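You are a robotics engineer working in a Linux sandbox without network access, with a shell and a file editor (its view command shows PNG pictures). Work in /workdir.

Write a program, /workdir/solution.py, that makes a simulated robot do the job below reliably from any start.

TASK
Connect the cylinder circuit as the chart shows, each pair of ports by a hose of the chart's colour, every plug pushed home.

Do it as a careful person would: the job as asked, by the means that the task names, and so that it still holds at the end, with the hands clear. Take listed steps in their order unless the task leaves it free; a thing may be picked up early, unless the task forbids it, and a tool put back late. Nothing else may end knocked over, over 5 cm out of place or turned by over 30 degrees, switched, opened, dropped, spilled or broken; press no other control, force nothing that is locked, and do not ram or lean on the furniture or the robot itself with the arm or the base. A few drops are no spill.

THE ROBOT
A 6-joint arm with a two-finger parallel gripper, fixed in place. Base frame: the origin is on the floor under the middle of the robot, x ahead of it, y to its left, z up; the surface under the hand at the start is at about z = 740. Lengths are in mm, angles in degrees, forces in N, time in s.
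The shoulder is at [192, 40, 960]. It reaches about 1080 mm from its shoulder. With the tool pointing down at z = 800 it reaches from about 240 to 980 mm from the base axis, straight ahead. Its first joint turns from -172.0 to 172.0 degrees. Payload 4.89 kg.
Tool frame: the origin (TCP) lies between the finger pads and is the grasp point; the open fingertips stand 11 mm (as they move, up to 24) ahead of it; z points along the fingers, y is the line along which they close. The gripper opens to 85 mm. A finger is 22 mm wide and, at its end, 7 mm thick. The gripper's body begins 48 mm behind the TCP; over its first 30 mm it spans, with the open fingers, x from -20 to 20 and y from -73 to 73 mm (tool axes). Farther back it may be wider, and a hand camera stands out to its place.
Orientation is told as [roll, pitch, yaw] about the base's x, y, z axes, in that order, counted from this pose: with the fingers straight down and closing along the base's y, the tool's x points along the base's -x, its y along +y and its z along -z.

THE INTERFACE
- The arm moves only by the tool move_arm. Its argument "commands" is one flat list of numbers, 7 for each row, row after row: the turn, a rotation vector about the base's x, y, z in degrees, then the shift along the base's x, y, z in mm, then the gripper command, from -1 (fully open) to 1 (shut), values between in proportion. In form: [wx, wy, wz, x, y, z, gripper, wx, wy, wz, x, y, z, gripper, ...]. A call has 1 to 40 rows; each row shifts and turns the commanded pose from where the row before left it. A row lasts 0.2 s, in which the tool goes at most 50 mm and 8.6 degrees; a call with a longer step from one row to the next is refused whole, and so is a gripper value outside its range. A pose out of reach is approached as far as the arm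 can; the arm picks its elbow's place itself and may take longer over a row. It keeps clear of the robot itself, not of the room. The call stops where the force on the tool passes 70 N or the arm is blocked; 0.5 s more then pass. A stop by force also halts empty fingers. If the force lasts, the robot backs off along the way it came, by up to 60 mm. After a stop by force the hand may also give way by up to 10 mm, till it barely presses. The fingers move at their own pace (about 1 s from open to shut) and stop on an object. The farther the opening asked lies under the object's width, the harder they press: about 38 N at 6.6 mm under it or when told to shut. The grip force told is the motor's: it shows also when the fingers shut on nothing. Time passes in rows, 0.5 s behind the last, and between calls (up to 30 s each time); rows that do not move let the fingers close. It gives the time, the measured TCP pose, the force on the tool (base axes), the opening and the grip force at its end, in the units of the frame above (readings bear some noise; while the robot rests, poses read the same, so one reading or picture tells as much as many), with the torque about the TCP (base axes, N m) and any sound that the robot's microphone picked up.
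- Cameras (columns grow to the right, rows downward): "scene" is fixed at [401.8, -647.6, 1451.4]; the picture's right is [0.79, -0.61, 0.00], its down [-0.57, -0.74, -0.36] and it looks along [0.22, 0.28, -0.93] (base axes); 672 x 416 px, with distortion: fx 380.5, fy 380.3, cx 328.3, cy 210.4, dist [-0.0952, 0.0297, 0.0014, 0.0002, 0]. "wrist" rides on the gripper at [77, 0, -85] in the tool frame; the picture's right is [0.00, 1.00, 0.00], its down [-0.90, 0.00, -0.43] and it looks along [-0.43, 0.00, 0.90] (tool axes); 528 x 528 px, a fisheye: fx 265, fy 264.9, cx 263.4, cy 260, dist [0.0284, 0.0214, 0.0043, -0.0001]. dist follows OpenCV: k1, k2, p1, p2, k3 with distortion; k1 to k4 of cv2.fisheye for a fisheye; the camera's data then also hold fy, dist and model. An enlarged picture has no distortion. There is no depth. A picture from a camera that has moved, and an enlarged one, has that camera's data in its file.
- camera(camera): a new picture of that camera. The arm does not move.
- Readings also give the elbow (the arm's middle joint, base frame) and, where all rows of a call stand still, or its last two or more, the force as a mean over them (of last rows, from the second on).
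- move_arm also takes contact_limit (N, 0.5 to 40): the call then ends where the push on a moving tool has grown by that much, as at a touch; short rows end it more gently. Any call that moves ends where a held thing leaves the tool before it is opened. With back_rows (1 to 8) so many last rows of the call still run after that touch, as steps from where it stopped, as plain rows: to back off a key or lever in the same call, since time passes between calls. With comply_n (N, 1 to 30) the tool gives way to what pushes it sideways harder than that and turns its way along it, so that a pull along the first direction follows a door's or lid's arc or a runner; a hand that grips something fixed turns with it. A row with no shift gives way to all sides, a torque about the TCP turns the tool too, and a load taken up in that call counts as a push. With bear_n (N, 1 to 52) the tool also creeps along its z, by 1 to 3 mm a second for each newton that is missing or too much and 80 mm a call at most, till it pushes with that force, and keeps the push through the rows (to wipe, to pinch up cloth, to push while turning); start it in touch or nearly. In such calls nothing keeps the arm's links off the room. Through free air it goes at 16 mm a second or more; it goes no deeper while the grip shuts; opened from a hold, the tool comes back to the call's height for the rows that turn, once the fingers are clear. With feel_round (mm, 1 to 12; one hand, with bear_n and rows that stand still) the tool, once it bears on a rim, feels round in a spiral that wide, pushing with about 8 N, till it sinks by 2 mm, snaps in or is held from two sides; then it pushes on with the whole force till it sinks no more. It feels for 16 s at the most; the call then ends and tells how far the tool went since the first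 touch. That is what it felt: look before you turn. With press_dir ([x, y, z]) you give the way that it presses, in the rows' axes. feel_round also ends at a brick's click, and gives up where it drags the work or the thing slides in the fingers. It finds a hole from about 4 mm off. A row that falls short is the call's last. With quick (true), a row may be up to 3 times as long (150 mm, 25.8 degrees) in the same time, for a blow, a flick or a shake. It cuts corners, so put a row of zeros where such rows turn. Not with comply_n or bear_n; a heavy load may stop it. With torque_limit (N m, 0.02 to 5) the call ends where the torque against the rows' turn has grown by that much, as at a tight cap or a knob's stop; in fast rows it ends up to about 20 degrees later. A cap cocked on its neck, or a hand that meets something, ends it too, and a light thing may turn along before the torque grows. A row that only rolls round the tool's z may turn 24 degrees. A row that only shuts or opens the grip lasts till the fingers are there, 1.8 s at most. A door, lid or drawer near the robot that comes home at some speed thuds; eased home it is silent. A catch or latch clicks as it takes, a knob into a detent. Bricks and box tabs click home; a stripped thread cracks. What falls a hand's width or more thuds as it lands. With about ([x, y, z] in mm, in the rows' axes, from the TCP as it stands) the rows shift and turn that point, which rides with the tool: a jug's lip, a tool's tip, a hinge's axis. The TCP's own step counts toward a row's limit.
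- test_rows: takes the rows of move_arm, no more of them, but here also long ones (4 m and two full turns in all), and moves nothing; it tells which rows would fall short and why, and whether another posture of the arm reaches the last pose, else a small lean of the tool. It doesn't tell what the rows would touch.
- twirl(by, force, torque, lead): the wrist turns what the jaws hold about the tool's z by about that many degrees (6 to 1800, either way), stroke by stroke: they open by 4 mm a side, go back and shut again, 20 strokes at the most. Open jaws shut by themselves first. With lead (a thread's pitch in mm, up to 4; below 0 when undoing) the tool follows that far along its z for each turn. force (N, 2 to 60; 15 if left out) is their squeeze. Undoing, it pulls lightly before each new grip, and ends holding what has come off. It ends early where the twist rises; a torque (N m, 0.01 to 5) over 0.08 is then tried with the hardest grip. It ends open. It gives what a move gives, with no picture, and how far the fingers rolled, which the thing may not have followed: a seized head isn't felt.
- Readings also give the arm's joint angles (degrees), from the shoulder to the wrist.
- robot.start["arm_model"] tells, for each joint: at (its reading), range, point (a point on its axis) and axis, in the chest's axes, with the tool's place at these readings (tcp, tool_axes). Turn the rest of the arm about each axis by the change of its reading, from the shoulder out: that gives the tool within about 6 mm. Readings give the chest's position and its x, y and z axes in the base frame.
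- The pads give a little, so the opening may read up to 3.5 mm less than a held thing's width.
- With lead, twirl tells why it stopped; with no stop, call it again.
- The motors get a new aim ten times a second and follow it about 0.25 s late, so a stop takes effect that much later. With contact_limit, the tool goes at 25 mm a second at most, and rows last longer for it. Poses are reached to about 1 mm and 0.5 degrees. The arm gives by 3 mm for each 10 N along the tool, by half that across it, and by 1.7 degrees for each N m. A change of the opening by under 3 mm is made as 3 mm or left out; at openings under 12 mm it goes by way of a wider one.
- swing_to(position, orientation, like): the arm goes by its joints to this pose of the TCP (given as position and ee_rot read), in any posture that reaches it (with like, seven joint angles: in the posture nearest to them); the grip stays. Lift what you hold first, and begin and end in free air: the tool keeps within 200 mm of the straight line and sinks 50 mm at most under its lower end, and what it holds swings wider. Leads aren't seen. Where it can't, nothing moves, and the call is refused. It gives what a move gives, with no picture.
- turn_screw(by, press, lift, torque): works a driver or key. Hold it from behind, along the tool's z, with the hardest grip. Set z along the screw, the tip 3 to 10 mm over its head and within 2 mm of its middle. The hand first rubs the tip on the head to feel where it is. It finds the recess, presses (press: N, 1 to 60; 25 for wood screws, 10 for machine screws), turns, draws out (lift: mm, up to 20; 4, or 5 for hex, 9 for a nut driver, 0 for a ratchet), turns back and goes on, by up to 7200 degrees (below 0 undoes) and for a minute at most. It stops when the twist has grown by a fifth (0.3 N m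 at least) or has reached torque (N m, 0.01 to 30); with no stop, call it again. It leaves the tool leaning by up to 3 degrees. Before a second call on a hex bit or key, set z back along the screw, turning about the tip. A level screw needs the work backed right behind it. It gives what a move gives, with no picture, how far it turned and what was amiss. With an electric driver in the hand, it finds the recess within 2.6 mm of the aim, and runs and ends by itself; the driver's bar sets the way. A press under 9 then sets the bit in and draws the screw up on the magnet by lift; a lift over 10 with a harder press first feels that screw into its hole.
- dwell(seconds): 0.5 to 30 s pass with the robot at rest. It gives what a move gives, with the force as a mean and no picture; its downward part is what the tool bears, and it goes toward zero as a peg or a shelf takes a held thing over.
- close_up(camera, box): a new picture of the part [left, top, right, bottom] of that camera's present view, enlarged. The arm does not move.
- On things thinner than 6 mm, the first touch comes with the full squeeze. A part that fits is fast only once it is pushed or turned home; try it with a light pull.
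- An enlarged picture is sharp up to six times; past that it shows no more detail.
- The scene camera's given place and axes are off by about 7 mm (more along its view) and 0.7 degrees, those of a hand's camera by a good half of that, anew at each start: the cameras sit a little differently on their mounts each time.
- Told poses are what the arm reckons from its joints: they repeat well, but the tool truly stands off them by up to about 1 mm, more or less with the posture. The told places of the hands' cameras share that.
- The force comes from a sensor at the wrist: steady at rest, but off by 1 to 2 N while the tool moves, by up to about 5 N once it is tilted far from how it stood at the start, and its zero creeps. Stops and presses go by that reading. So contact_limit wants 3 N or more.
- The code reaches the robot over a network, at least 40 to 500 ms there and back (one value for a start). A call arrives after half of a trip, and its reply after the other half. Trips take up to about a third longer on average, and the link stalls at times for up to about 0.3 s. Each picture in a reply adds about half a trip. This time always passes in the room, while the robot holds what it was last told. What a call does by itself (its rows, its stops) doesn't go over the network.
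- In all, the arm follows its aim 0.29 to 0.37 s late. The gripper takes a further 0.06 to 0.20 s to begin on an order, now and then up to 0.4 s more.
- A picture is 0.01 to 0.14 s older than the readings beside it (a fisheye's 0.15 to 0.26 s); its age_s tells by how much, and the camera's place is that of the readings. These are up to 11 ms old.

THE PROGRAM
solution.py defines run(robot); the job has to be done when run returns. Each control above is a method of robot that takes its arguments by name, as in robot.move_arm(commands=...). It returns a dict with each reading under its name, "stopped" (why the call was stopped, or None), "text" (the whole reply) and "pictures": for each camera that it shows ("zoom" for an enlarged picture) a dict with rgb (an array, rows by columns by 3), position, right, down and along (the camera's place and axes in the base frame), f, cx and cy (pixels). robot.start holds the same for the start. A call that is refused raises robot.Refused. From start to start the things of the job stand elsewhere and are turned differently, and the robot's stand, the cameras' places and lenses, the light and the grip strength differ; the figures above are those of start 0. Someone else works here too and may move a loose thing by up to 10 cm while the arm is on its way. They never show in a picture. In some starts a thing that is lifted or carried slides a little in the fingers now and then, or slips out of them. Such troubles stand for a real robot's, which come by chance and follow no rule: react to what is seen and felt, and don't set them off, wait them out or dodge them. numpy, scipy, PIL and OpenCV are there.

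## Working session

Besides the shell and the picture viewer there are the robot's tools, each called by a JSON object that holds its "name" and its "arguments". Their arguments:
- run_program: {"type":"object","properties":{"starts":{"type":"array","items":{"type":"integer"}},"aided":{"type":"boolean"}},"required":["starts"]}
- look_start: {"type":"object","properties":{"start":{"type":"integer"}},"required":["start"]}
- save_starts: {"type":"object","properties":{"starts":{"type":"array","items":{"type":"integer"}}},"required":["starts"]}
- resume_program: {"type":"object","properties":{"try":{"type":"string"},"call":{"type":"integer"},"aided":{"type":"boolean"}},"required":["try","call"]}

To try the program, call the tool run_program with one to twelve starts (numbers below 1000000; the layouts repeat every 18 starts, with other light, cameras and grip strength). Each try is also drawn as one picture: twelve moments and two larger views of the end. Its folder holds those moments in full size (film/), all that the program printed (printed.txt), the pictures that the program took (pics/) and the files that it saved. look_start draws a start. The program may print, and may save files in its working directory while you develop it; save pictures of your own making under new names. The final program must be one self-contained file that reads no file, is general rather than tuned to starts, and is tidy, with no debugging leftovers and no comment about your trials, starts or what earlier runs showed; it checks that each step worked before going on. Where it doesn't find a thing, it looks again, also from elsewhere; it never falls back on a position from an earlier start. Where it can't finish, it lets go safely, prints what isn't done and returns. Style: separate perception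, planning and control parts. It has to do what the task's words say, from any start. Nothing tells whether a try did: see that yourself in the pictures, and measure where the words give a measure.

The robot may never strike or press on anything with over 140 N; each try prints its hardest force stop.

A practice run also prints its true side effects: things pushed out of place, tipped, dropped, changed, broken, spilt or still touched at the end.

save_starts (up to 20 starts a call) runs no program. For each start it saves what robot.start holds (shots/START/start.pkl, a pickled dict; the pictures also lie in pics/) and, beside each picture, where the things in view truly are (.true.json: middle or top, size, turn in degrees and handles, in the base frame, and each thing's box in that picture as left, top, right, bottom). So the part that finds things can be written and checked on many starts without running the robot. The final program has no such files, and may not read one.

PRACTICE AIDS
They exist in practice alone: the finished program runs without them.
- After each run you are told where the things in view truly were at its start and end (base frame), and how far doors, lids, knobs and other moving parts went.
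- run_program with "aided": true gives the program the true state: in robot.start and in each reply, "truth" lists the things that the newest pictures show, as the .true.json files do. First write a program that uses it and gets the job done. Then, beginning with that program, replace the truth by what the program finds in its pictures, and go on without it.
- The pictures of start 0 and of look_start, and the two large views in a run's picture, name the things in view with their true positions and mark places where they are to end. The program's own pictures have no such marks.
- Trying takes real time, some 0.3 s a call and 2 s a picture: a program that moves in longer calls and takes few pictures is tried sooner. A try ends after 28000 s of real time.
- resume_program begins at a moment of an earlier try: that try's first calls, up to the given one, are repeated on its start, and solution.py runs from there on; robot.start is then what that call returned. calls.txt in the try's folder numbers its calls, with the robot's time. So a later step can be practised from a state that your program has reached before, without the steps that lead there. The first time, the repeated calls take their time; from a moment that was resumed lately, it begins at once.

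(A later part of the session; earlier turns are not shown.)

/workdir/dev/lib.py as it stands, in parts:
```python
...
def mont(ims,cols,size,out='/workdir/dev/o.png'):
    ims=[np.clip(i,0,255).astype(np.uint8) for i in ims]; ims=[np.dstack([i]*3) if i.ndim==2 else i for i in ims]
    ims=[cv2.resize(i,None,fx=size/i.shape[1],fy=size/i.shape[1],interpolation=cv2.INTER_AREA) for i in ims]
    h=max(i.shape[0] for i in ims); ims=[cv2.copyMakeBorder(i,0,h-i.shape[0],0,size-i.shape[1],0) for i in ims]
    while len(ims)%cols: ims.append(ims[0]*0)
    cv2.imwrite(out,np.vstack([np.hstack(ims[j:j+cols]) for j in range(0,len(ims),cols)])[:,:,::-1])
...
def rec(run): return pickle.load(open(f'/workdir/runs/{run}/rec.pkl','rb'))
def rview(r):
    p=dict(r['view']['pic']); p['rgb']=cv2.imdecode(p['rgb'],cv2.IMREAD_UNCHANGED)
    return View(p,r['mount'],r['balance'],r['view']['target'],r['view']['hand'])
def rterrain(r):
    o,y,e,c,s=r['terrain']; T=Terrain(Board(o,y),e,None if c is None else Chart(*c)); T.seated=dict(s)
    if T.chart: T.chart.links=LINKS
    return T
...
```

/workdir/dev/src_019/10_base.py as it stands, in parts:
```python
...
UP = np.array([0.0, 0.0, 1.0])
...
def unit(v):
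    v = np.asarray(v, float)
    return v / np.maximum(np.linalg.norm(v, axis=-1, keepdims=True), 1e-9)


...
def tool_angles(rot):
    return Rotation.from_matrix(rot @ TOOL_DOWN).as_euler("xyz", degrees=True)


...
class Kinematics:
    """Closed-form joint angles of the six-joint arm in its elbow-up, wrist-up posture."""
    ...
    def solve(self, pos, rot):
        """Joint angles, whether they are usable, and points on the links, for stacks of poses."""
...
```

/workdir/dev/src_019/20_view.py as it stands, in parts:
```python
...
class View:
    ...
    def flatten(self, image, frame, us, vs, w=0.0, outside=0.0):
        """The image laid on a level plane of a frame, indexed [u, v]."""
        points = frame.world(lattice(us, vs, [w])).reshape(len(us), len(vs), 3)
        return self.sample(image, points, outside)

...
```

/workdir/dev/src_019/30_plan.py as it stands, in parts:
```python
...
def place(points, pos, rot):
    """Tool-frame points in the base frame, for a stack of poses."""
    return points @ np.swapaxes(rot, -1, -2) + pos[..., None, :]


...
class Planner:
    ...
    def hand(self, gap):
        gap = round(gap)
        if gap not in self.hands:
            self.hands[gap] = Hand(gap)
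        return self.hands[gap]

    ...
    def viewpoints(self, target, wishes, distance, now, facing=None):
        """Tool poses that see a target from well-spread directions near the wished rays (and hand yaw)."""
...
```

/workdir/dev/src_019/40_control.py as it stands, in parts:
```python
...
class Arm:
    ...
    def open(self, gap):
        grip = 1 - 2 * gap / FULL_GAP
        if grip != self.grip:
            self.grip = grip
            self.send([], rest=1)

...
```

{"name": "run_program", "arguments": {"starts": [36,37,39,42,43,46,47,48,49,50,51,53], "aided": false}}

```text
start 36: the program ran to its end; ended at 1569 s after 577 calls; force stops 0; side effects: none; picture: runs/019_start36/film.png
truly, at the start (base frame, mm): blue hose middle [753.0, 5.0, 743.0]; blue hose plug middle [657.0, -19.0, 747.0], turned -60.0 degrees; blue hose plug middle [676.0, -58.0, 747.0], turned 116.0 degrees; yellow hose middle [761.0, -62.0, 743.0]; yellow hose plug middle [677.0, -115.0, 747.0], turned -44.0 degrees; yellow hose plug middle [708.0, -146.0, 747.0], turned 134.0 degrees; blue hose middle [879.0, -106.0, 743.0]; blue hose plug middle [786.0, -140.0, 747.0], turned -53.0 degrees; blue hose plug middle [810.0, -177.0, 747.0], turned 122.0 degrees; black hose middle [946.0, -250.0, 743.0]; black hose plug middle [847.0, -264.0, 747.0], turned -67.0 degrees; black hose plug middle [863.0, -305.0, 747.0], turned 110.0 degrees; blue hose middle [210.0, -504.0, 743.0]; blue hose plug middle [265.0, -422.0, 747.0], turned 127.0 degrees; blue hose plug middle [295.0, -454.0, 747.0], turned 133.0 degrees; yellow hose middle [274.0, -587.0, 746.0]
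truly, at the end (base frame, mm): blue hose middle [583.0, -184.0, 817.0]; blue hose plug middle [507.0, -230.0, 799.0], turned 72.0 degrees; blue hose plug middle [612.0, -205.0, 799.0], turned -171.0 degrees; yellow hose middle [661.0, -305.0, 844.0]; yellow hose plug middle [646.0, -239.0, 799.0], turned 37.0 degrees; yellow hose plug middle [599.0, -291.0, 799.0], turned 148.0 degrees; blue hose middle [557.0, -297.0, 825.0]; blue hose plug middle [475.0, -262.0, 799.0], turned 80.0 degrees; blue hose plug middle [540.0, -327.0, 799.0], turned 119.0 degrees; black hose middle [655.0, -393.0, 840.0]; black hose plug middle [708.0, -343.0, 799.0], turned -14.0 degrees; black hose plug middle [593.0, -344.0, 799.0], turned 179.0 degrees; blue hose middle [390.0, -368.0, 822.0]; blue hose plug middle [442.0, -295.0, 799.0], turned -4.0 degrees; blue hose plug middle [417.0, -400.0, 799.0], turned -101.0 degrees; yellow hose middle [502.0, -455.0, 844.0]

start 37: the program ran to its end; ended at 1538 s after 504 calls; force stops 0; side effects: none; picture: runs/019_start37/film.png
truly, at the start (base frame, mm): blue hose middle [736.0, -98.0, 743.0]; blue hose plug middle [660.0, -163.0, 747.0], turned -33.0 degrees; blue hose plug middle [695.0, -189.0, 747.0], turned 142.0 degrees; yellow hose middle [725.0, -212.0, 745.0]; yellow hose plug middle [629.0, -239.0, 747.0], turned -59.0 degrees; yellow hose plug middle [652.0, -276.0, 747.0], turned 121.0 degrees; blue hose middle [772.0, -230.0, 743.0]; blue hose plug middle [738.0, -324.0, 747.0], turned -2.0 degrees; blue hose plug middle [781.0, -329.0, 747.0], turned 172.0 degrees; black hose middle [873.0, -361.0, 743.0]; black hose plug middle [785.0, -408.0, 747.0], turned -47.0 degrees; black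 hose plug middle [814.0, -441.0, 747.0], turned 130.0 degrees; blue hose middle [215.0, -675.0, 743.0]; blue hose plug middle [277.0, -598.0, 747.0], turned 122.0 degrees; blue hose plug middle [305.0, -633.0, 747.0], turned 128.0 degrees; yellow hose middle [296.0, -727.0, 743.0]
truly, at the end (base frame, mm): blue hose middle [582.0, -322.0, 818.0]; blue hose plug middle [507.0, -371.0, 799.0], turned 93.0 degrees; blue hose plug middle [613.0, -346.0, 799.0], turned -171.0 degrees; yellow hose middle [648.0, -449.0, 839.0]; yellow hose plug middle [646.0, -380.0, 799.0], turned -167.0 degrees; yellow hose plug middle [599.0, -432.0, 799.0], turned -140.0 degrees; blue hose middle [484.0, -425.0, 813.0]; blue hose plug middle [475.0, -404.0, 799.0], turned -178.0 degrees; blue hose plug middle [540.0, -468.0, 799.0], turned 90.0 degrees; black hose middle [654.0, -453.0, 812.0]; black hose plug middle [594.0, -486.0, 799.0], turned -150.0 degrees; black hose plug middle [708.0, -484.0, 799.0], turned 104.0 degrees; blue hose middle [429.0, -490.0, 881.0]; blue hose plug middle [417.0, -542.0, 799.0], turned -100.0 degrees; blue hose plug middle [442.0, -436.0, 799.0], turned 159.0 degrees; yellow hose middle [509.0, -594.0, 829.0]

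start 39: the program ran to its end; ended at 1560 s after 595 calls; force stops 0; side effects: none; picture: runs/019_start39/film.png
truly, at the start (base frame, mm): blue hose middle [677.0, -25.0, 743.0]; blue hose plug middle [599.0, -87.0, 747.0], turned -35.0 degrees; blue hose plug middle [634.0, -114.0, 747.0], turned 141.0 degrees; yellow hose middle [745.0, -93.0, 743.0]; yellow hose plug middle [664.0, -150.0, 747.0], turned -41.0 degrees; yellow hose plug middle [696.0, -180.0, 747.0], turned 137.0 degrees; blue hose middle [786.0, -148.0, 743.0]; blue hose plug middle [714.0, -216.0, 747.0], turned -30.0 degrees; blue hose plug middle [750.0, -241.0, 747.0], turned 146.0 degrees; black hose middle [837.0, -218.0, 743.0]; black hose plug middle [777.0, -297.0, 747.0], turned -22.0 degrees; black hose plug middle [817.0, -316.0, 747.0], turned 154.0 degrees; blue hose middle [216.0, -517.0, 743.0]; blue hose plug middle [284.0, -445.0, 747.0], turned 118.0 degrees; blue hose plug middle [309.0, -482.0, 747.0], turned 123.0 degrees; yellow hose middle [235.0, -650.0, 745.0]
truly, at the end (base frame, mm): blue hose middle [548.0, -220.0, 816.0]; blue hose plug middle [472.0, -265.0, 799.0], turned 84.0 degrees; blue hose plug middle [577.0, -240.0, 799.0], turned -172.0 degrees; yellow hose middle [630.0, -276.0, 827.0]; yellow hose plug middle [564.0, -326.0, 799.0], turned 159.0 degrees; yellow hose plug middle [611.0, -274.0, 799.0], turned -172.0 degrees; blue hose middle [517.0, -328.0, 816.0]; blue hose plug middle [439.0, -297.0, 799.0], turned 30.0 degrees; blue hose plug middle [504.0, -363.0, 799.0], turned 137.0 degrees; black hose middle [617.0, -381.0, 804.0]; black hose plug middle [673.0, -378.0, 799.0], turned -160.0 degrees; black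 hose plug middle [558.0, -379.0, 799.0], turned 157.0 degrees; blue hose middle [426.0, -410.0, 852.0]; blue hose plug middle [382.0, -436.0, 799.0], turned -82.0 degrees; blue hose plug middle [407.0, -330.0, 799.0], turned -56.0 degrees; yellow hose middle [421.0, -422.0, 808.0]

start 42: the program ran to its end; ended at 1588 s after 598 calls; force stops 0; side effects: none; picture: runs/019_start42/film.png
truly, at the start (base frame, mm): blue hose middle [658.0, 17.0, 743.0]; blue hose plug middle [598.0, -62.0, 747.0], turned 150.0 degrees; blue hose plug middle [638.0, -80.0, 747.0], turned 155.0 degrees; yellow hose middle [782.0, -44.0, 743.0]; yellow hose plug middle [695.0, -92.0, 747.0], turned -47.0 degrees; yellow hose plug middle [725.0, -125.0, 747.0], turned 131.0 degrees; blue hose middle [799.0, -128.0, 743.0]; blue hose plug middle [715.0, -181.0, 747.0], turned -41.0 degrees; blue hose plug middle [746.0, -212.0, 747.0], turned 134.0 degrees; black hose middle [919.0, -174.0, 743.0]; black hose plug middle [823.0, -201.0, 747.0], turned -60.0 degrees; black hose plug middle [844.0, -239.0, 747.0], turned 117.0 degrees; blue hose middle [251.0, -481.0, 743.0]; blue hose plug middle [273.0, -384.0, 747.0], turned 149.0 degrees; blue hose plug middle [313.0, -403.0, 747.0], turned 154.0 degrees; yellow hose middle [332.0, -578.0, 745.0]
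truly, at the end (base frame, mm): blue hose middle [583.0, -184.0, 816.0]; blue hose plug middle [507.0, -230.0, 799.0], turned 72.0 degrees; blue hose plug middle [612.0, -205.0, 799.0], turned -171.0 degrees; yellow hose middle [652.0, -305.0, 839.0]; yellow hose plug middle [646.0, -239.0, 799.0], turned 171.0 degrees; yellow hose plug middle [599.0, -291.0, 799.0], turned -107.0 degrees; blue hose middle [502.0, -339.0, 815.0]; blue hose plug middle [540.0, -327.0, 799.0], turned 92.0 degrees; blue hose plug middle [474.0, -262.0, 799.0], turned -114.0 degrees; black hose middle [657.0, -311.0, 811.0]; black hose plug middle [594.0, -344.0, 799.0], turned -171.0 degrees; black hose plug middle [708.0, -343.0, 799.0], turned 75.0 degrees; blue hose middle [390.0, -368.0, 822.0]; blue hose plug middle [442.0, -295.0, 799.0], turned -5.0 degrees; blue hose plug middle [417.0, -400.0, 799.0], turned -103.0 degrees; yellow hose middle [515.0, -396.0, 846.0]

start 43: the program ran to its end; ended at 1478 s after 539 calls; force stops 0; side effects: none; picture: runs/019_start43/film.png
truly, at the start (base frame, mm): blue hose middle [736.0, -8.0, 743.0]; blue hose plug middle [642.0, -40.0, 747.0], turned -55.0 degrees; blue hose plug middle [665.0, -77.0, 747.0], turned 121.0 degrees; yellow hose middle [785.0, -80.0, 743.0]; yellow hose plug middle [691.0, -111.0, 747.0], turned -58.0 degrees; yellow hose plug middle [714.0, -149.0, 747.0], turned 120.0 degrees; blue hose middle [843.0, -108.0, 743.0]; blue hose plug middle [760.0, -163.0, 747.0], turned -40.0 degrees; blue hose plug middle [791.0, -194.0, 747.0], turned 135.0 degrees; black hose middle [915.0, -193.0, 743.0]; black hose plug middle [861.0, -277.0, 747.0], turned -18.0 degrees; black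 hose plug middle [903.0, -292.0, 747.0], turned 159.0 degrees; blue hose middle [261.0, -519.0, 747.0]; blue hose plug middle [276.0, -422.0, 747.0], turned -33.0 degrees; blue hose plug middle [317.0, -437.0, 747.0], turned -19.0 degrees; yellow hose middle [238.0, -491.0, 743.0]
truly, at the end (base frame, mm): blue hose middle [574.0, -196.0, 875.0]; blue hose plug middle [507.0, -230.0, 799.0], turned 69.0 degrees; blue hose plug middle [612.0, -205.0, 799.0], turned 180.0 degrees; yellow hose middle [664.0, -295.0, 843.0]; yellow hose plug middle [599.0, -291.0, 799.0], turned 91.0 degrees; yellow hose plug middle [647.0, -239.0, 799.0], turned 161.0 degrees; blue hose middle [488.0, -278.0, 814.0]; blue hose plug middle [475.0, -262.0, 799.0], turned -180.0 degrees; blue hose plug middle [540.0, -327.0, 799.0], turned 89.0 degrees; black hose middle [654.0, -303.0, 817.0]; black hose plug middle [593.0, -344.0, 799.0], turned -178.0 degrees; black hose plug middle [708.0, -343.0, 799.0], turned 57.0 degrees; blue hose middle [469.0, -353.0, 858.0]; blue hose plug middle [418.0, -400.0, 799.0], turned -92.0 degrees; blue hose plug middle [442.0, -295.0, 799.0], turned -139.0 degrees; yellow hose middle [454.0, -387.0, 810.0]

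start 46: the program ran to its end; ended at 1982 s after 749 calls; force stops 0; side effects: none; picture: runs/019_start46/film.png
truly, at the start (base frame, mm): blue hose middle [699.0, -19.0, 743.0]; blue hose plug middle [640.0, -99.0, 747.0], turned -17.0 degrees; blue hose plug middle [681.0, -117.0, 747.0], turned 156.0 degrees; yellow hose middle [784.0, -140.0, 743.0]; yellow hose plug middle [695.0, -184.0, 747.0], turned -49.0 degrees; yellow hose plug middle [723.0, -218.0, 747.0], turned 129.0 degrees; blue hose middle [847.0, -207.0, 743.0]; blue hose plug middle [756.0, -247.0, 747.0], turned -50.0 degrees; blue hose plug middle [782.0, -282.0, 747.0], turned 125.0 degrees; black hose middle [905.0, -284.0, 743.0]; black hose plug middle [810.0, -312.0, 747.0], turned -59.0 degrees; black hose plug middle [831.0, -350.0, 747.0], turned 117.0 degrees; blue hose middle [202.0, -586.0, 743.0]; blue hose plug middle [244.0, -496.0, 747.0], turned 136.0 degrees; blue hose plug middle [279.0, -523.0, 747.0], turned 142.0 degrees; yellow hose middle [303.0, -646.0, 743.0]
truly, at the end (base frame, mm): blue hose middle [583.0, -254.0, 818.0]; blue hose plug middle [507.0, -301.0, 799.0], turned 74.0 degrees; blue hose plug middle [612.0, -276.0, 799.0], turned -172.0 degrees; yellow hose middle [598.0, -314.0, 807.0]; yellow hose plug middle [599.0, -361.0, 799.0], turned 151.0 degrees; yellow hose plug middle [646.0, -310.0, 799.0], turned 59.0 degrees; blue hose middle [545.0, -346.0, 811.0]; blue hose plug middle [474.0, -333.0, 799.0], turned 66.0 degrees; blue hose plug middle [540.0, -398.0, 799.0], turned 179.0 degrees; black hose middle [641.0, -464.0, 827.0]; black hose plug middle [708.0, -414.0, 799.0], turned 39.0 degrees; black hose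 plug middle [594.0, -415.0, 799.0], turned 100.0 degrees; blue hose middle [391.0, -439.0, 821.0]; blue hose plug middle [442.0, -366.0, 798.0], turned -5.0 degrees; blue hose plug middle [417.0, -471.0, 799.0], turned -101.0 degrees; yellow hose middle [516.0, -522.0, 836.0]

start 47: the program ran to its end; ended at 1546 s after 535 calls; force stops 0; side effects: none; picture: runs/019_start47/film.png
truly, at the start (base frame, mm): blue hose middle [698.0, -117.0, 743.0]; blue hose plug middle [621.0, -181.0, 747.0], turned -34.0 degrees; blue hose plug middle [656.0, -208.0, 747.0], turned 142.0 degrees; yellow hose middle [832.0, -123.0, 743.0]; yellow hose plug middle [756.0, -186.0, 747.0], turned -37.0 degrees; yellow hose plug middle [791.0, -213.0, 747.0], turned 141.0 degrees; blue hose middle [827.0, -223.0, 743.0]; blue hose plug middle [756.0, -292.0, 747.0], turned -30.0 degrees; blue hose plug middle [792.0, -316.0, 747.0], turned 146.0 degrees; black hose middle [908.0, -317.0, 743.0]; black hose plug middle [814.0, -350.0, 747.0], turned -56.0 degrees; black hose plug middle [837.0, -387.0, 747.0], turned 121.0 degrees; blue hose middle [208.0, -621.0, 743.0]; blue hose plug middle [261.0, -538.0, 747.0], turned 128.0 degrees; blue hose plug middle [292.0, -569.0, 747.0], turned 134.0 degrees; yellow hose middle [336.0, -709.0, 743.0]
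truly, at the end (base frame, mm): blue hose middle [610.0, -355.0, 868.0]; blue hose plug middle [543.0, -336.0, 799.0], turned 78.0 degrees; blue hose plug middle [648.0, -311.0, 799.0], turned 153.0 degrees; yellow hose middle [631.0, -410.0, 840.0]; yellow hose plug middle [682.0, -345.0, 799.0], turned 120.0 degrees; yellow hose plug middle [635.0, -397.0, 799.0], turned -121.0 degrees; blue hose middle [570.0, -396.0, 858.0]; blue hose plug middle [510.0, -368.0, 799.0], turned 40.0 degrees; blue hose plug middle [575.0, -433.0, 799.0], turned -135.0 degrees; black hose middle [692.0, -431.0, 806.0]; black hose plug middle [629.0, -450.0, 799.0], turned 173.0 degrees; black hose plug middle [743.0, -449.0, 799.0], turned 114.0 degrees; blue hose middle [431.0, -474.0, 816.0]; blue hose plug middle [477.0, -401.0, 799.0], turned 16.0 degrees; blue hose plug middle [453.0, -506.0, 799.0], turned -105.0 degrees; yellow hose middle [552.0, -557.0, 839.0]

start 48: the program ran to its end; ended at 1441 s after 514 calls; force stops 0; side effects: none; picture: runs/019_start48/film.png
truly, at the start (base frame, mm): blue hose middle [803.0, -68.0, 743.0]; blue hose plug middle [731.0, -137.0, 747.0], turned -29.0 degrees; blue hose plug middle [768.0, -161.0, 747.0], turned 146.0 degrees; yellow hose middle [895.0, -113.0, 743.0]; yellow hose plug middle [830.0, -187.0, 747.0], turned -27.0 degrees; yellow hose plug middle [869.0, -208.0, 747.0], turned 151.0 degrees; blue hose middle [994.0, -162.0, 743.0]; blue hose plug middle [914.0, -221.0, 747.0], turned -37.0 degrees; blue hose plug middle [948.0, -250.0, 747.0], turned 139.0 degrees; black hose middle [1002.0, -260.0, 743.0]; black hose plug middle [940.0, -337.0, 747.0], turned -24.0 degrees; black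 hose plug middle [979.0, -357.0, 747.0], turned 153.0 degrees; blue hose middle [370.0, -608.0, 743.0]; blue hose plug middle [370.0, -509.0, 747.0], turned 161.0 degrees; blue hose plug middle [413.0, -519.0, 747.0], turned 166.0 degrees; yellow hose middle [472.0, -663.0, 743.0]
truly, at the end (base frame, mm): blue hose middle [660.0, -404.0, 834.0]; blue hose plug middle [681.0, -398.0, 799.0], turned -172.0 degrees; blue hose plug middle [616.0, -333.0, 799.0], turned -130.0 degrees; yellow hose middle [762.0, -294.0, 814.0]; yellow hose plug middle [740.0, -361.0, 799.0], turned 80.0 degrees; yellow hose plug middle [788.0, -310.0, 799.0], turned -91.0 degrees; blue hose middle [740.0, -305.0, 844.0]; blue hose plug middle [754.0, -276.0, 799.0], turned -163.0 degrees; blue hose plug middle [648.0, -301.0, 799.0], turned -151.0 degrees; black hose middle [797.0, -385.0, 810.0]; black hose plug middle [735.0, -415.0, 799.0], turned -176.0 degrees; black hose plug middle [849.0, -414.0, 798.0], turned 94.0 degrees; blue hose middle [534.0, -440.0, 820.0]; blue hose plug middle [583.0, -366.0, 799.0], turned 6.0 degrees; blue hose plug middle [559.0, -471.0, 799.0], turned -102.0 degrees; yellow hose middle [645.0, -524.0, 831.0]

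start 49: the program ran to its end; ended at 2051 s after 704 calls; force stops 0; side effects: none; picture: runs/019_start49/film.png
truly, at the start (base frame, mm): blue hose middle [788.0, -162.0, 743.0]; blue hose plug middle [693.0, -192.0, 747.0], turned -56.0 degrees; blue hose plug middle [716.0, -230.0, 747.0], turned 120.0 degrees; yellow hose middle [812.0, -256.0, 743.0]; yellow hose plug middle [720.0, -291.0, 747.0], turned -55.0 degrees; yellow hose plug middle [744.0, -328.0, 747.0], turned 123.0 degrees; blue hose middle [879.0, -325.0, 743.0]; blue hose plug middle [784.0, -354.0, 747.0], turned -57.0 degrees; blue hose plug middle [806.0, -392.0, 747.0], turned 119.0 degrees; black hose middle [970.0, -323.0, 743.0]; black hose plug middle [883.0, -371.0, 747.0], turned -48.0 degrees; black hose plug middle [912.0, -404.0, 747.0], turned 131.0 degrees; blue hose middle [279.0, -696.0, 743.0]; blue hose plug middle [338.0, -617.0, 747.0], turned 124.0 degrees; blue hose plug middle [367.0, -650.0, 747.0], turned 130.0 degrees; yellow hose middle [298.0, -773.0, 746.0]
truly, at the end (base frame, mm): blue hose middle [619.0, -362.0, 816.0]; blue hose plug middle [543.0, -406.0, 798.0], turned 68.0 degrees; blue hose plug middle [648.0, -382.0, 799.0], turned 178.0 degrees; yellow hose middle [693.0, -477.0, 851.0]; yellow hose plug middle [635.0, -467.0, 799.0], turned 140.0 degrees; yellow hose plug middle [682.0, -416.0, 799.0], turned -165.0 degrees; blue hose middle [563.0, -440.0, 810.0]; blue hose plug middle [510.0, -439.0, 799.0], turned -130.0 degrees; blue hose plug middle [575.0, -504.0, 799.0], turned 69.0 degrees; black hose middle [693.0, -566.0, 826.0]; black hose plug middle [743.0, -519.0, 798.0], turned -12.0 degrees; black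 hose plug middle [629.0, -521.0, 799.0], turned -169.0 degrees; blue hose middle [485.0, -530.0, 875.0]; blue hose plug middle [453.0, -577.0, 799.0], turned -72.0 degrees; blue hose plug middle [478.0, -472.0, 799.0], turned -163.0 degrees; yellow hose middle [516.0, -548.0, 824.0]

start 50: the program ran to its end; ended at 1486 s after 533 calls; force stops 0; side effects: none; picture: runs/019_start50/film.png
truly, at the start (base frame, mm): blue hose middle [681.0, 102.0, 743.0]; blue hose plug middle [609.0, 33.0, 747.0], turned -29.0 degrees; blue hose plug middle [646.0, 9.0, 747.0], turned 146.0 degrees; yellow hose middle [753.0, 42.0, 743.0]; yellow hose plug middle [673.0, -15.0, 747.0], turned -40.0 degrees; yellow hose plug middle [706.0, -44.0, 747.0], turned 138.0 degrees; blue hose middle [826.0, -27.0, 743.0]; blue hose plug middle [754.0, -95.0, 747.0], turned -30.0 degrees; blue hose plug middle [790.0, -120.0, 747.0], turned 145.0 degrees; black hose middle [984.0, -60.0, 743.0]; black hose plug middle [888.0, -83.0, 747.0], turned -62.0 degrees; black hose plug middle [907.0, -123.0, 747.0], turned 115.0 degrees; blue hose middle [272.0, -367.0, 743.0]; blue hose plug middle [342.0, -297.0, 747.0], turned 116.0 degrees; blue hose plug middle [366.0, -335.0, 747.0], turned 121.0 degrees; yellow hose middle [354.0, -478.0, 743.0]
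truly, at the end (base frame, mm): blue hose middle [617.0, -78.0, 816.0]; blue hose plug middle [542.0, -124.0, 799.0], turned 74.0 degrees; blue hose plug middle [648.0, -99.0, 799.0], turned -171.0 degrees; yellow hose middle [698.0, -200.0, 844.0]; yellow hose plug middle [682.0, -133.0, 799.0], turned 53.0 degrees; yellow hose plug middle [635.0, -185.0, 799.0], turned 148.0 degrees; blue hose middle [582.0, -162.0, 818.0]; blue hose plug middle [510.0, -157.0, 799.0], turned 82.0 degrees; blue hose plug middle [575.0, -221.0, 799.0], turned -146.0 degrees; black hose middle [706.0, -211.0, 808.0]; black hose plug middle [629.0, -239.0, 799.0], turned 53.0 degrees; black hose plug middle [743.0, -237.0, 799.0], turned -153.0 degrees; blue hose middle [427.0, -262.0, 820.0]; blue hose plug middle [477.0, -189.0, 799.0], turned -3.0 degrees; blue hose plug middle [453.0, -294.0, 799.0], turned -100.0 degrees; yellow hose middle [550.0, -337.0, 847.0]

start 51: the program ran to its end; ended at 1301 s after 500 calls; force stops 0; side effects: none; picture: runs/019_start51/film.png
truly, at the start (base frame, mm): blue hose middle [779.0, 18.0, 743.0]; blue hose plug middle [697.0, -40.0, 747.0], turned -38.0 degrees; blue hose plug middle [730.0, -69.0, 747.0], turned 137.0 degrees; yellow hose middle [843.0, -102.0, 744.0]; yellow hose plug middle [747.0, -127.0, 747.0], turned -63.0 degrees; yellow hose plug middle [767.0, -166.0, 747.0], turned -63.0 degrees; blue hose middle [924.0, -78.0, 743.0]; blue hose plug middle [851.0, -146.0, 747.0], turned 147.0 degrees; blue hose plug middle [888.0, -171.0, 747.0], turned 145.0 degrees; black hose middle [964.0, -157.0, 743.0]; black hose plug middle [898.0, -231.0, 747.0], turned -27.0 degrees; black hose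 plug middle [936.0, -252.0, 747.0], turned 150.0 degrees; blue hose middle [312.0, -507.0, 743.0]; blue hose plug middle [357.0, -418.0, 747.0], turned 137.0 degrees; blue hose plug middle [391.0, -447.0, 747.0], turned 140.0 degrees; yellow hose middle [367.0, -553.0, 743.0]
truly, at the end (base frame, mm): blue hose middle [585.0, -288.0, 879.0]; blue hose plug middle [610.0, -327.0, 799.0], turned 60.0 degrees; blue hose plug middle [545.0, -263.0, 799.0], turned -133.0 degrees; yellow hose middle [658.0, -261.0, 810.0]; yellow hose plug middle [717.0, -239.0, 799.0], turned -96.0 degrees; yellow hose plug middle [670.0, -291.0, 799.0], turned 155.0 degrees; blue hose middle [665.0, -246.0, 838.0]; blue hose plug middle [683.0, -205.0, 799.0], turned -179.0 degrees; blue hose plug middle [578.0, -230.0, 799.0], turned -167.0 degrees; black hose middle [726.0, -308.0, 815.0]; black hose plug middle [664.0, -344.0, 799.0], turned -179.0 degrees; black hose plug middle [778.0, -343.0, 799.0], turned 65.0 degrees; blue hose middle [463.0, -369.0, 820.0]; blue hose plug middle [513.0, -295.0, 799.0], turned 5.0 degrees; blue hose plug middle [488.0, -400.0, 799.0], turned -100.0 degrees; yellow hose middle [580.0, -450.0, 842.0]

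start 53: the program ran to its end; ended at 1443 s after 554 calls; force stops 0; side effects: none; picture: runs/019_start53/film.png
truly, at the start (base frame, mm): blue hose middle [756.0, 64.0, 743.0]; blue hose plug middle [679.0, 0.0, 747.0], turned -34.0 degrees; blue hose plug middle [714.0, -27.0, 747.0], turned 142.0 degrees; yellow hose middle [810.0, 19.0, 743.0]; yellow hose plug middle [751.0, -61.0, 747.0], turned -22.0 degrees; yellow hose plug middle [791.0, -78.0, 747.0], turned 156.0 degrees; blue hose middle [902.0, -99.0, 743.0]; blue hose plug middle [806.0, -128.0, 747.0], turned -57.0 degrees; blue hose plug middle [828.0, -166.0, 747.0], turned 119.0 degrees; black hose middle [967.0, -155.0, 743.0]; black hose plug middle [875.0, -194.0, 747.0], turned -52.0 degrees; black hose plug middle [901.0, -230.0, 747.0], turned 125.0 degrees; blue hose middle [269.0, -493.0, 743.0]; blue hose plug middle [298.0, -398.0, 747.0], turned 148.0 degrees; blue hose plug middle [336.0, -420.0, 747.0], turned 150.0 degrees; yellow hose middle [299.0, -515.0, 748.0]
truly, at the end (base frame, mm): blue hose middle [618.0, -149.0, 817.0]; blue hose plug middle [543.0, -195.0, 799.0], turned 73.0 degrees; blue hose plug middle [648.0, -170.0, 799.0], turned -170.0 degrees; yellow hose middle [685.0, -270.0, 840.0]; yellow hose plug middle [681.0, -204.0, 799.0], turned 172.0 degrees; yellow hose plug middle [634.0, -255.0, 799.0], turned -92.0 degrees; blue hose middle [534.0, -306.0, 816.0]; blue hose plug middle [575.0, -292.0, 799.0], turned 90.0 degrees; blue hose plug middle [510.0, -227.0, 799.0], turned -156.0 degrees; black hose middle [689.0, -267.0, 819.0]; black hose plug middle [629.0, -309.0, 799.0], turned -172.0 degrees; black hose plug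 middle [743.0, -308.0, 799.0], turned 56.0 degrees; blue hose middle [427.0, -334.0, 826.0]; blue hose plug middle [478.0, -260.0, 799.0], turned 5.0 degrees; blue hose plug middle [453.0, -365.0, 799.0], turned -101.0 degrees; yellow hose middle [543.0, -396.0, 809.0]
```

```bash
cd /workdir; dev/ov $(ls runs | grep -E '^019') | sed -E "s/(<[^>]*>; )+(<[^>]*>; )/\2/g"; cat runs/019_*/printed.txt | grep -v '^$' | head; cat dev/ends.py; grep -h HEIGHT runs/019_*/log.txt | cut -c1-80 | head -20
```

```text
== 019_start36
<v4-A>; 50 put; <red 2-v12>; 345 put; 369 put; <P3-red 1>; 517 !arm was held up; 577 END cpu 141 missing []; 
== 019_start37
<P3-red 1>; 504 END cpu 123 missing []; 
== 019_start39
<green 2-v14>; 287 put; <P3-red 1>; 595 END cpu 133 missing []; 
== 019_start42
<v2-B>; 111 !in-way; 128 !in-way; 142 TUG; 149 put; <red 2-v12>; 365 !in-way; 381 TUG; 389 put; <P3-red 1>; 540 !arm was held up; 598 END cpu 154 missing []; 
== 019_start43
<red 2-v12>; 330 put; <P3-red 1>; 539 END cpu 130 missing []; 
== 019_start46
<v4-A>; 70 !no-grip; 81 !no-grip; 92 !no-grip; 93 LAY ANEW; 99 pop; 125 TUG; 132 put; 148 TUG; 155 put; 171 TUG; 178 put; 181 LAY ANEW; 187 pop; 209 !no-grip; 220 !no-grip; 231 !no-grip; 232 LAY ANEW; 238 pop; <P3-red 1>; 600 !arm was held up; <v4-A>; 668 !no-grip; 679 !no-grip; 690 !no-grip; 691 LAY ANEW; 698 pop; 749 END cpu 190 missing []; 
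== 019_start47
<green 2-v14>; 291 put; <P3-red 1>; 535 END cpu 129 missing []; 
== 019_start48
<P3-red 1>; 514 END cpu 124 missing []; 
== 019_start49
<v4-A>; 50 put; 73 put; 95 put; <red 2-v12>; 397 put; 421 put; 447 put; 500 !bad-gap; <P3-red 1>; 666 put; 704 END cpu 172 missing []; 
== 019_start50
<v4-A>; 50 put; <P3-red 1>; 533 END cpu 131 missing []; 
== 019_start51
<P3-red 1>; 500 END cpu 127 missing []; 
== 019_start53
<red 2-v12>; 322 put; 346 put; <P3-red 1>; 497 !arm was held up; 554 END cpu 142 missing []; 
# ends.py RUN...: |first - last| film frames
exec(open('/workdir/dev/lib.py').read())
ims=[]
for run in sys.argv[1:]:
    f=sorted(glob.glob(f'/workdir/runs/{run}/film/*.png')); a,b=[cv2.imread(x)[:,:,::-1] for x in (f[0],f[-1])]
    im=np.clip(128+2*(b.astype(int)-a),0,255).astype(np.uint8)[60:,:int(a.shape[1]*.7)].copy(); cv2.putText(im,run[4:],(5,22),0,.8,(255,0,0),2); ims.append(im)
mont(ims,5,300)
 589 1546   HEIGHT A 3 1.25 s0.47  
 595 1560   HEIGHT A 3 -0.25 s0.57 close 
 163  413   HEIGHT B 3 1.25 s0.40  
 170  431   HEIGHT B 3 -0.25 s0.55 close 
 527 1472   HEIGHT valve 4 3 1.25 s0.41  
 533 1486   HEIGHT valve 4 3 0.25 s0.53 close 
```

```bash
cd /workdir && cat > dev/endview.py <<'EOF'
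# endview.py RUN...: the last overview picture of each try, laid flat on the board
exec(open('/workdir/dev/lib.py').read())
ims=[]
for run in sys.argv[1:]:
    r=[x for x in rec(run) if x['tag']=='view' and x['radius']==185][-3]; v=rview(r); T=rterrain(r)
    im=v.flatten(v.rgb,T.board,np.arange(-215,215,.9),np.arange(-150,200,.9),5).transpose(1,0,2)[::-1]
    im=(255*(np.clip(im,0,255)/255)**.75).astype(np.uint8).copy(); cv2.putText(im,run[9:],(5,22),0,.8,(255,0,0),2); ims.append(im)
mont(ims,4,420)
EOF
python3 dev/endview.py $(ls runs | grep -E '^019'); dev/lg 019_start46 36 260 150 | grep -vE "held|STOP|fit 3"
```

```text
36 survey [-310 170 -42 ] bla[-242 172 -42] h-16 e-2 s0.66 L0.91|bla[-254 130 -42 ] h-16 e-1 s0.65 L0.91
44 take lean 45 back 0 gap 27 cost 3 rpy [-9 45 29]
49 LAY valve 4 spot [-230 144 -38] phi 155 side -84 rows 73 top 383
53 push valve 4 h -84 from [0 0] 
66 survey [-148 106 -20 ] bla[-206 185 -41] h175 e0 s0.65 L0.82>valve 4
70 SETBACK the plug cannot be gripped
77 survey [-148 132 -20 ] bla[-207 185 -40] h171 e0 s0.61 L0.80>valve 4
81 SETBACK the plug cannot be gripped
88 survey [-148 133 -20 ] bla[-207 185 -41] h173 e-3 s0.67 L0.71>valve 4
92 SETBACK the plug cannot be gripped
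93 LAY ANEW
95 take lean 40 back 0 gap 27 cost 0 rpy [0 -40 -30]
99 HEARD pop
100 LAY A spot [-297 146 -38] phi 175 side -4 rows 60 top 374
104 push A h -4 from [2 1] 
118 survey [-221 139 -20 ] bla[-299 230 -41] h136 e-5 s0.66 L0.84>A
125 BY HOSE take lean 90 back 1 gap 27 cost 10 rpy [-0 -0 -21]
132 PUT DOWN at [-240 159 -39]
141 survey [-187 147 -20 ] bla[-286 234 -41] h118 e1 s0.54 L0.83>A
148 BY HOSE take lean 90 back 1 gap 27 cost 9 rpy [-0 0 -14]
155 PUT DOWN at [-240 160 -39]
164 survey [-187 148 -20 ] bla[-286 235 -38] h113 e-29 s0.44 L0.74>A
171 BY HOSE take lean 90 back 1 gap 27 cost 10 rpy [-0 0 -12]
178 PUT DOWN at [-239 160 -39]
181 LAY ANEW
183 take lean 40 back 0 gap 27 cost 0 rpy [0 -40 55]
187 HEARD pop
188 LAY valve 4 spot [-230 144 -38] phi 155 side -24 rows 52 top 374
192 push valve 4 h -24 from [1 0] 
205 survey [-148 106 -20 ] bla[-201 170 -42] h-177 e1 s0.66 L0.81>valve 4
209 SETBACK the plug cannot be gripped
216 survey [-145 121 -20 ] bla[-201 169 -41] h-179 e-2 s0.63 L0.76>valve 4
220 SETBACK the plug cannot be gripped
227 survey [-145 121 -20 ] bla[-200 170 -41] h-179 e-3 s0.68 L0.72>valve 4|bla[241 239 -41] h-168 e4 s0.41
231 SETBACK the plug cannot be gripped
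232 LAY ANEW
234 take lean 40 back 0 gap 27 cost 0 rpy [0 -40 55]
238 HEARD pop
239 LAY valve 4 spot [-230 144 -38] phi 155 side -24 rows 56 top 373
243 push valve 4 h -24 from [1 -1] 
250 ===== ('valve 2', 'B', 'black')
256 survey [305 207 -43] bla[241 240 -41] h-169 e-2 s0.66 L0.90|bla[249 197 -41] h-168 e-2 s0.66 L0.90
```

View /workdir/dev/o.png

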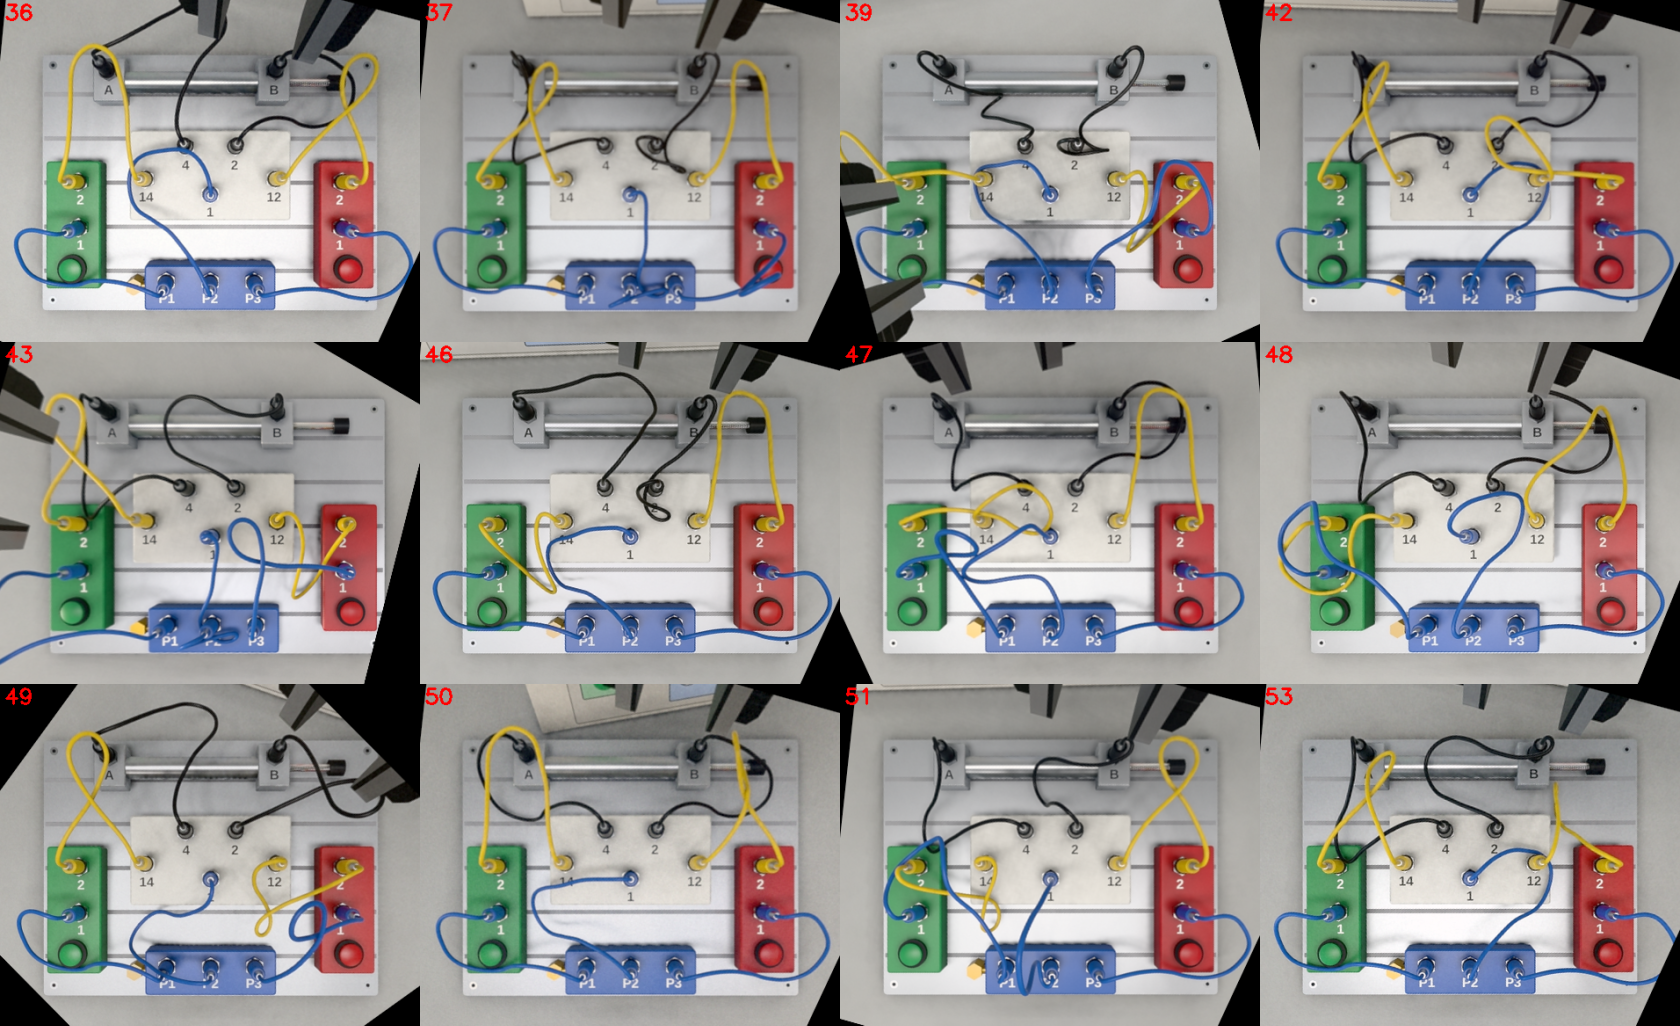

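```bash
cd /workdir && dev/lg 019_start49 36 112 150 | grep -vE "held|STOP|fit 3"; dev/lg 019_start49 380 505 150 | grep -vE "held|STOP|fit 3"; for a in "36 508 520" "42 531 543" "46 592 603" "53 490 500"; do set -- $a; echo; dev/lg 019_start$1 $2 $3 150| grep -vE "held 1|fit 3"; done
```

```text
36 survey [-375 146 -43] bla[-312 166 -42] h-1 e-3 s0.70 L0.87|bla[-314 122 -42] h-2 e-1 s0.68 L0.87
43 take lean 90 back 0 gap 27 cost 2 rpy [-7 -0 41]
50 PUT DOWN at [-220 159 -35]
58 survey [-278 141 -29] bla[-221 159 -42] h35 e3 s0.64 L0.84|bla[-210 134 -40] h41 e9 s0.55 L0.84
65 take lean 50 back 0 gap 27 cost 1 rpy [-8 32 82]
73 PUT DOWN at [-379 180 -40]
81 survey [-308 157 -32] bla[-247 142 -41] h31 e-6 s0.74 L0.82|bla[-377 180 -43 ] h114 e-1 s0.64 L0.82
88 take lean 110 back 1 gap 27 cost 0 rpy [-0 -19 -19]
95 PUT DOWN at [-339 179 -40 ]
103 survey [-301 153 -29] bla[-246 145 -40] h30 e-12 s0.67 L0.84|bla[-339 180 -42] h112 e-4 s0.62 L0.84
112 take lean 35 back 0 gap 27 cost 1 rpy [0 55 73]
382 survey [356 0 -43] yel[295 -7 -40] h-170 e5 s0.77 L0.94|yel[294 15 -41] h161 e0 s0.74 L0.94
390 take lean 50 back 1 gap 27 cost 3 rpy [-8 33 48]
397 PUT DOWN at [259 59 -39]
398 STEEP OUT [0 0 45]
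406 survey [282 39 -30] yel[293 82 -40] h108 e-2 s0.77 L0.93|yel[259 60 -40] h140 e0 s0.75 L0.93
414 take lean 70 back 0 gap 27 cost 0 rpy [-0 23 -174]
421 PUT DOWN at [280 179 -39]
430 survey [291 119 -29] yel[318 184 -40] h84 e0 s0.77 L0.93|yel[280 179 -39] h117 e6 s0.73 L0.93
438 take lean 110 back 1 gap 21 cost 2 rpy [-0 -20 -51]
447 PUT DOWN at [380 80 -39]
456 survey [332 120 -30] yel[290 160 -40] h90 e0 s0.77 L0.93|yel[380 80 -40] h10 e-1 s0.74 L0.93
464 take lean 50 back 0 gap 27 cost 1 rpy [0 40 135]
469 LAY red 2 spot [341 109 -38] phi 25 side -114 rows 83 top 382
475 push red 2 h -114 from [0 -1] 
489 survey [260 70 -20 ] yel[245 107 -37] h-4 e-24 s0.74 L0.91>red 2|yel[171 114 60] h35 e34 s0.55
497 take lean 50 back 0 gap 27 cost 8 rpy [5 22 26 ]
500 SETBACK the fingers did not shut on the plug alone

513 survey [325 -105 -44] blu[262 -127 -41] h178 e3 s0.79 L0.90|blu[263 -83 -41] h178 e0 s0.78 L0.90
517 SETBACK the arm was held up
517 fit 1 blu[264 -82 -39] h178 e0 s0.86 L0.90 

536 survey [282 -103 -44] blu[231 -146 -41] h-159 e0 s0.81 L0.88|blu[216 -105 -41] h-160 e-2 s0.80 L0.88
540 SETBACK the arm was held up
540 fit 1 blu[216 -104 -39] h-159 e-2 s0.87 L0.88 

596 survey [338 -108 -43] blu[280 -139 -40] h-172 e-1 s0.80 L0.88|blu[275 -95 -40] h-172 e-3 s0.79 L0.88
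600 SETBACK the arm was held up
600 fit 1 blu[275 -94 -40] h-173 e0 s0.88 L0.88 

493 survey [326 -79 -44] blu[273 -118 -41] h-164 e0 s0.81 L0.89|blu[262 -75 -41] h-164 e-1 s0.80 L0.89
497 SETBACK the arm was held up
497 fit 1 blu[262 -76 -41] h-165 e1 s0.88 L0.89 
```

```bash
cd /workdir && cat > /tmp/t.py <<'EOF'
exec(open('/workdir/dev/lib.py').read())
for run,call in (('019_start36',513),('019_start42',536),('019_start46',596),('019_start53',493)):
    Rr=rec(run); s=int(run.split('start')[1]); st=pickle.load(open(f'/workdir/shots/{s%18}/start.pkl','rb'))
    vs=[r for r in Rr if r['tag']=='view' and call-1<=r['call']<=call+5]; T=rterrain(vs[0]); P=Planner(Kinematics(st),T)
    v0=[v for v in vs if v['call']<=call][-1]; v1=[v for v in vs if v['call']>call][0]
    sv=[r for r in Rr if r['tag']=='survey' and r['call']==call][0]
    p=min(sv['plugs'],key=lambda p:np.linalg.norm(p[1]-v1['view']['target'])); ac=np.cross(UP,unit(p[2]*(1,1,0)))
    print(run,[v['call'] for v in vs],'base',P.kinematics.base, 'got',v1['view']['hand'][0])
    for pos,rot in P.viewpoints(p[1],[ac-UP,-ac-UP],300,v0['view']['hand'][:2]):
        q,ok,links=P.kinematics.solve(pos,rot); pts=place(P.hand(24).body,pos,rot)-P.kinematics.base
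        print('  ',pos,tool_angles(rot),q.round(),'r hand %.0f'%np.hypot(*pts[:,:2].T).min(),'links',np.hypot(*(links-P.kinematics.base)[:,:2].T).round(),(links-P.kinematics.base)[:,2].round())
EOF
python3 /tmp/t.py; sed -n 514,519p runs/019_start36/calls.txt
```

```text
019_start36 [513, 515] base [ 60.    0.1 959.9] got [ 327.4 -556.8  930.8]
   [ 327.46 -556.73  930.5 ] [ -30.24   -3.81 -154.26] [-74.  38.  67.  76.  98.  84.] r hand 578 links [740. 762. 654. 640. 527.] [179. 218. 228. 228. 260.]
   [ 180.42 -418.01  922.47] [ 32.83 -20.23 -90.29] [-114.   -8.  142.  137.   52.  -29.] r hand 296 links [347. 336. 258. 221. 136.] [153. 189. 148. 148. 230.]
019_start42 [536, 538] base [ 60.   0. 960.] got [ 430.9 -512.4  999.7]
   [ 430.72 -512.35 1000.33] [ -32.09    1.23 -125.94] [-62.  39.  56.  65. 102.  67.] r hand 591 links [757. 780. 672. 658. 541.] [245. 283. 295. 295. 306.]
   [ 199.43 -404.18  927.11] [ 27.85 -24.98 -61.52] [-111.   -7.  136.  121.   54.  -59.] r hand 305 links [379. 375. 288. 255. 164.] [161. 197. 175. 175. 249.]
019_start46 [596, 598] base [ 60.2  -0.1 960.2] got [ 309.1 -627.3  930.8]
   [ 309.95 -627.28  930.74] [ -30.24   -3.81 -154.26] [-76.  47.  52.  70.  99.  81.] r hand 634 links [796. 819. 710. 697. 581.] [179. 218. 228. 228. 247.]
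   [ 162.92 -488.56  922.71] [ 32.83 -20.23 -90.29] [-113.    3.  133.  140.   52.  -27.] r hand 362 links [418. 408. 325. 297. 214.] [153. 189. 145. 145. 229.]
019_start53 [493, 495] base [ 60.   -0.1 959.9] got [ 368.2 -524.   931.7]
   [ 368.23 -524.21  930.9 ] [ -30.24   -3.81 -154.26] [-70.  37.  69.  76.  96.  87.] r hand 567 links [731. 753. 646. 632. 519.] [180. 218. 229. 229. 263.]
   [ 199.93 -433.13  910.87] [ 40.1   -8.85 -86.08] [-111.    1.  132.  121.   51.  -33.] r hand 330 links [416. 415. 325. 296. 210.] [134. 168. 156. 156. 236.]
514 1385.9 s move_arm
515 1386.1 s close_up
516 1389.6 s move_arm
517 1397.9 s move_arm
518 1401.1 s move_arm
519 1404.1 s move_arm
```

```bash
cd /workdir && cat > solution.py <<'EOF'
def run(robot):
    print(robot.start['text'][:700])
    r=robot.dwell(seconds=2); print(r['position'],r['ee_rot'],r['joint angles'])
EOF
```

```text
(no output)
```

{"name": "resume_program", "arguments": {"try": "019_start53", "call": 496}}

```text
start 53: the program ran to its end; ended at 1281 s after 1 calls; force stops 0; side effects: none; picture: runs/020_start53/film.png
truly, at the start (base frame, mm): blue hose middle [756.0, 64.0, 743.0]; blue hose plug middle [679.0, 0.0, 747.0], turned -34.0 degrees; blue hose plug middle [714.0, -27.0, 747.0], turned 142.0 degrees; yellow hose middle [810.0, 19.0, 743.0]; yellow hose plug middle [751.0, -61.0, 747.0], turned -22.0 degrees; yellow hose plug middle [791.0, -78.0, 747.0], turned 156.0 degrees; blue hose middle [902.0, -99.0, 743.0]; blue hose plug middle [806.0, -128.0, 747.0], turned -57.0 degrees; blue hose plug middle [828.0, -166.0, 747.0], turned 119.0 degrees; black hose middle [967.0, -155.0, 743.0]; black hose plug middle [875.0, -194.0, 747.0], turned -52.0 degrees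; black hose plug middle [901.0, -230.0, 747.0], turned 125.0 degrees; blue hose middle [269.0, -493.0, 743.0]; blue hose plug middle [298.0, -398.0, 747.0], turned 148.0 degrees; blue hose plug middle [336.0, -420.0, 747.0], turned 150.0 degrees; yellow hose middle [299.0, -515.0, 748.0]
truly, at the end (base frame, mm): blue hose middle [618.0, -149.0, 817.0]; blue hose plug middle [543.0, -195.0, 799.0], turned 73.0 degrees; blue hose plug middle [648.0, -170.0, 799.0], turned -170.0 degrees; yellow hose middle [685.0, -270.0, 840.0]; yellow hose plug middle [681.0, -204.0, 799.0], turned 172.0 degrees; yellow hose plug middle [634.0, -255.0, 799.0], turned -92.0 degrees; blue hose middle [534.0, -306.0, 816.0]; blue hose plug middle [575.0, -292.0, 799.0], turned 90.0 degrees; blue hose plug middle [510.0, -227.0, 799.0], turned -156.0 degrees; black hose middle [689.0, -267.0, 819.0]; black hose plug middle [629.0, -309.0, 799.0], turned -172.0 degrees; black hose plug middle [743.0, -308.0, 799.0], turned 56.0 degrees; blue hose middle [269.0, -493.0, 743.0]; blue hose plug middle [298.0, -398.0, 747.0], turned 148.0 degrees; blue hose plug middle [336.0, -420.0, 747.0], turned 150.0 degrees; yellow hose middle [543.0, -396.0, 809.0]
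t: 1278.7
position: [210.4, -439.1, 911.5]
ee_rot: [35.9, -8.3, -90.9]
wrist_force: [2.6, 0.8, 0.5]
wrist_torque: [-0.03, 0.36, -0.16]
finger_gap: 23.5
finger_force: 0.1
joint angles: [-107.9, 0.5, 0.0, 133.4, 129.7, 53.5, -21.1]
elbow: [65.0, -6.1, 1384.9]
out of reach, approached as far as the arm can: row 14 (row 14: the arm would meet the robot's body; short by 13.0 mm and 7.0 degrees)
joints allow a turn about the tool's z of: [190.0, -150.0]
chest position: [0.2, 0.0, 960.0]
chest axes: [[1.0, 0.0, 0.0], [0.0, 1.0, 0.0], [0.0, 0.0, 1.0]]
[211.3, -439.2, 911.4] [35.8, -8.2, -90.9] [-107.7, 0.6, 0.0, 133.3, 129.8, 53.6, -20.9]
```

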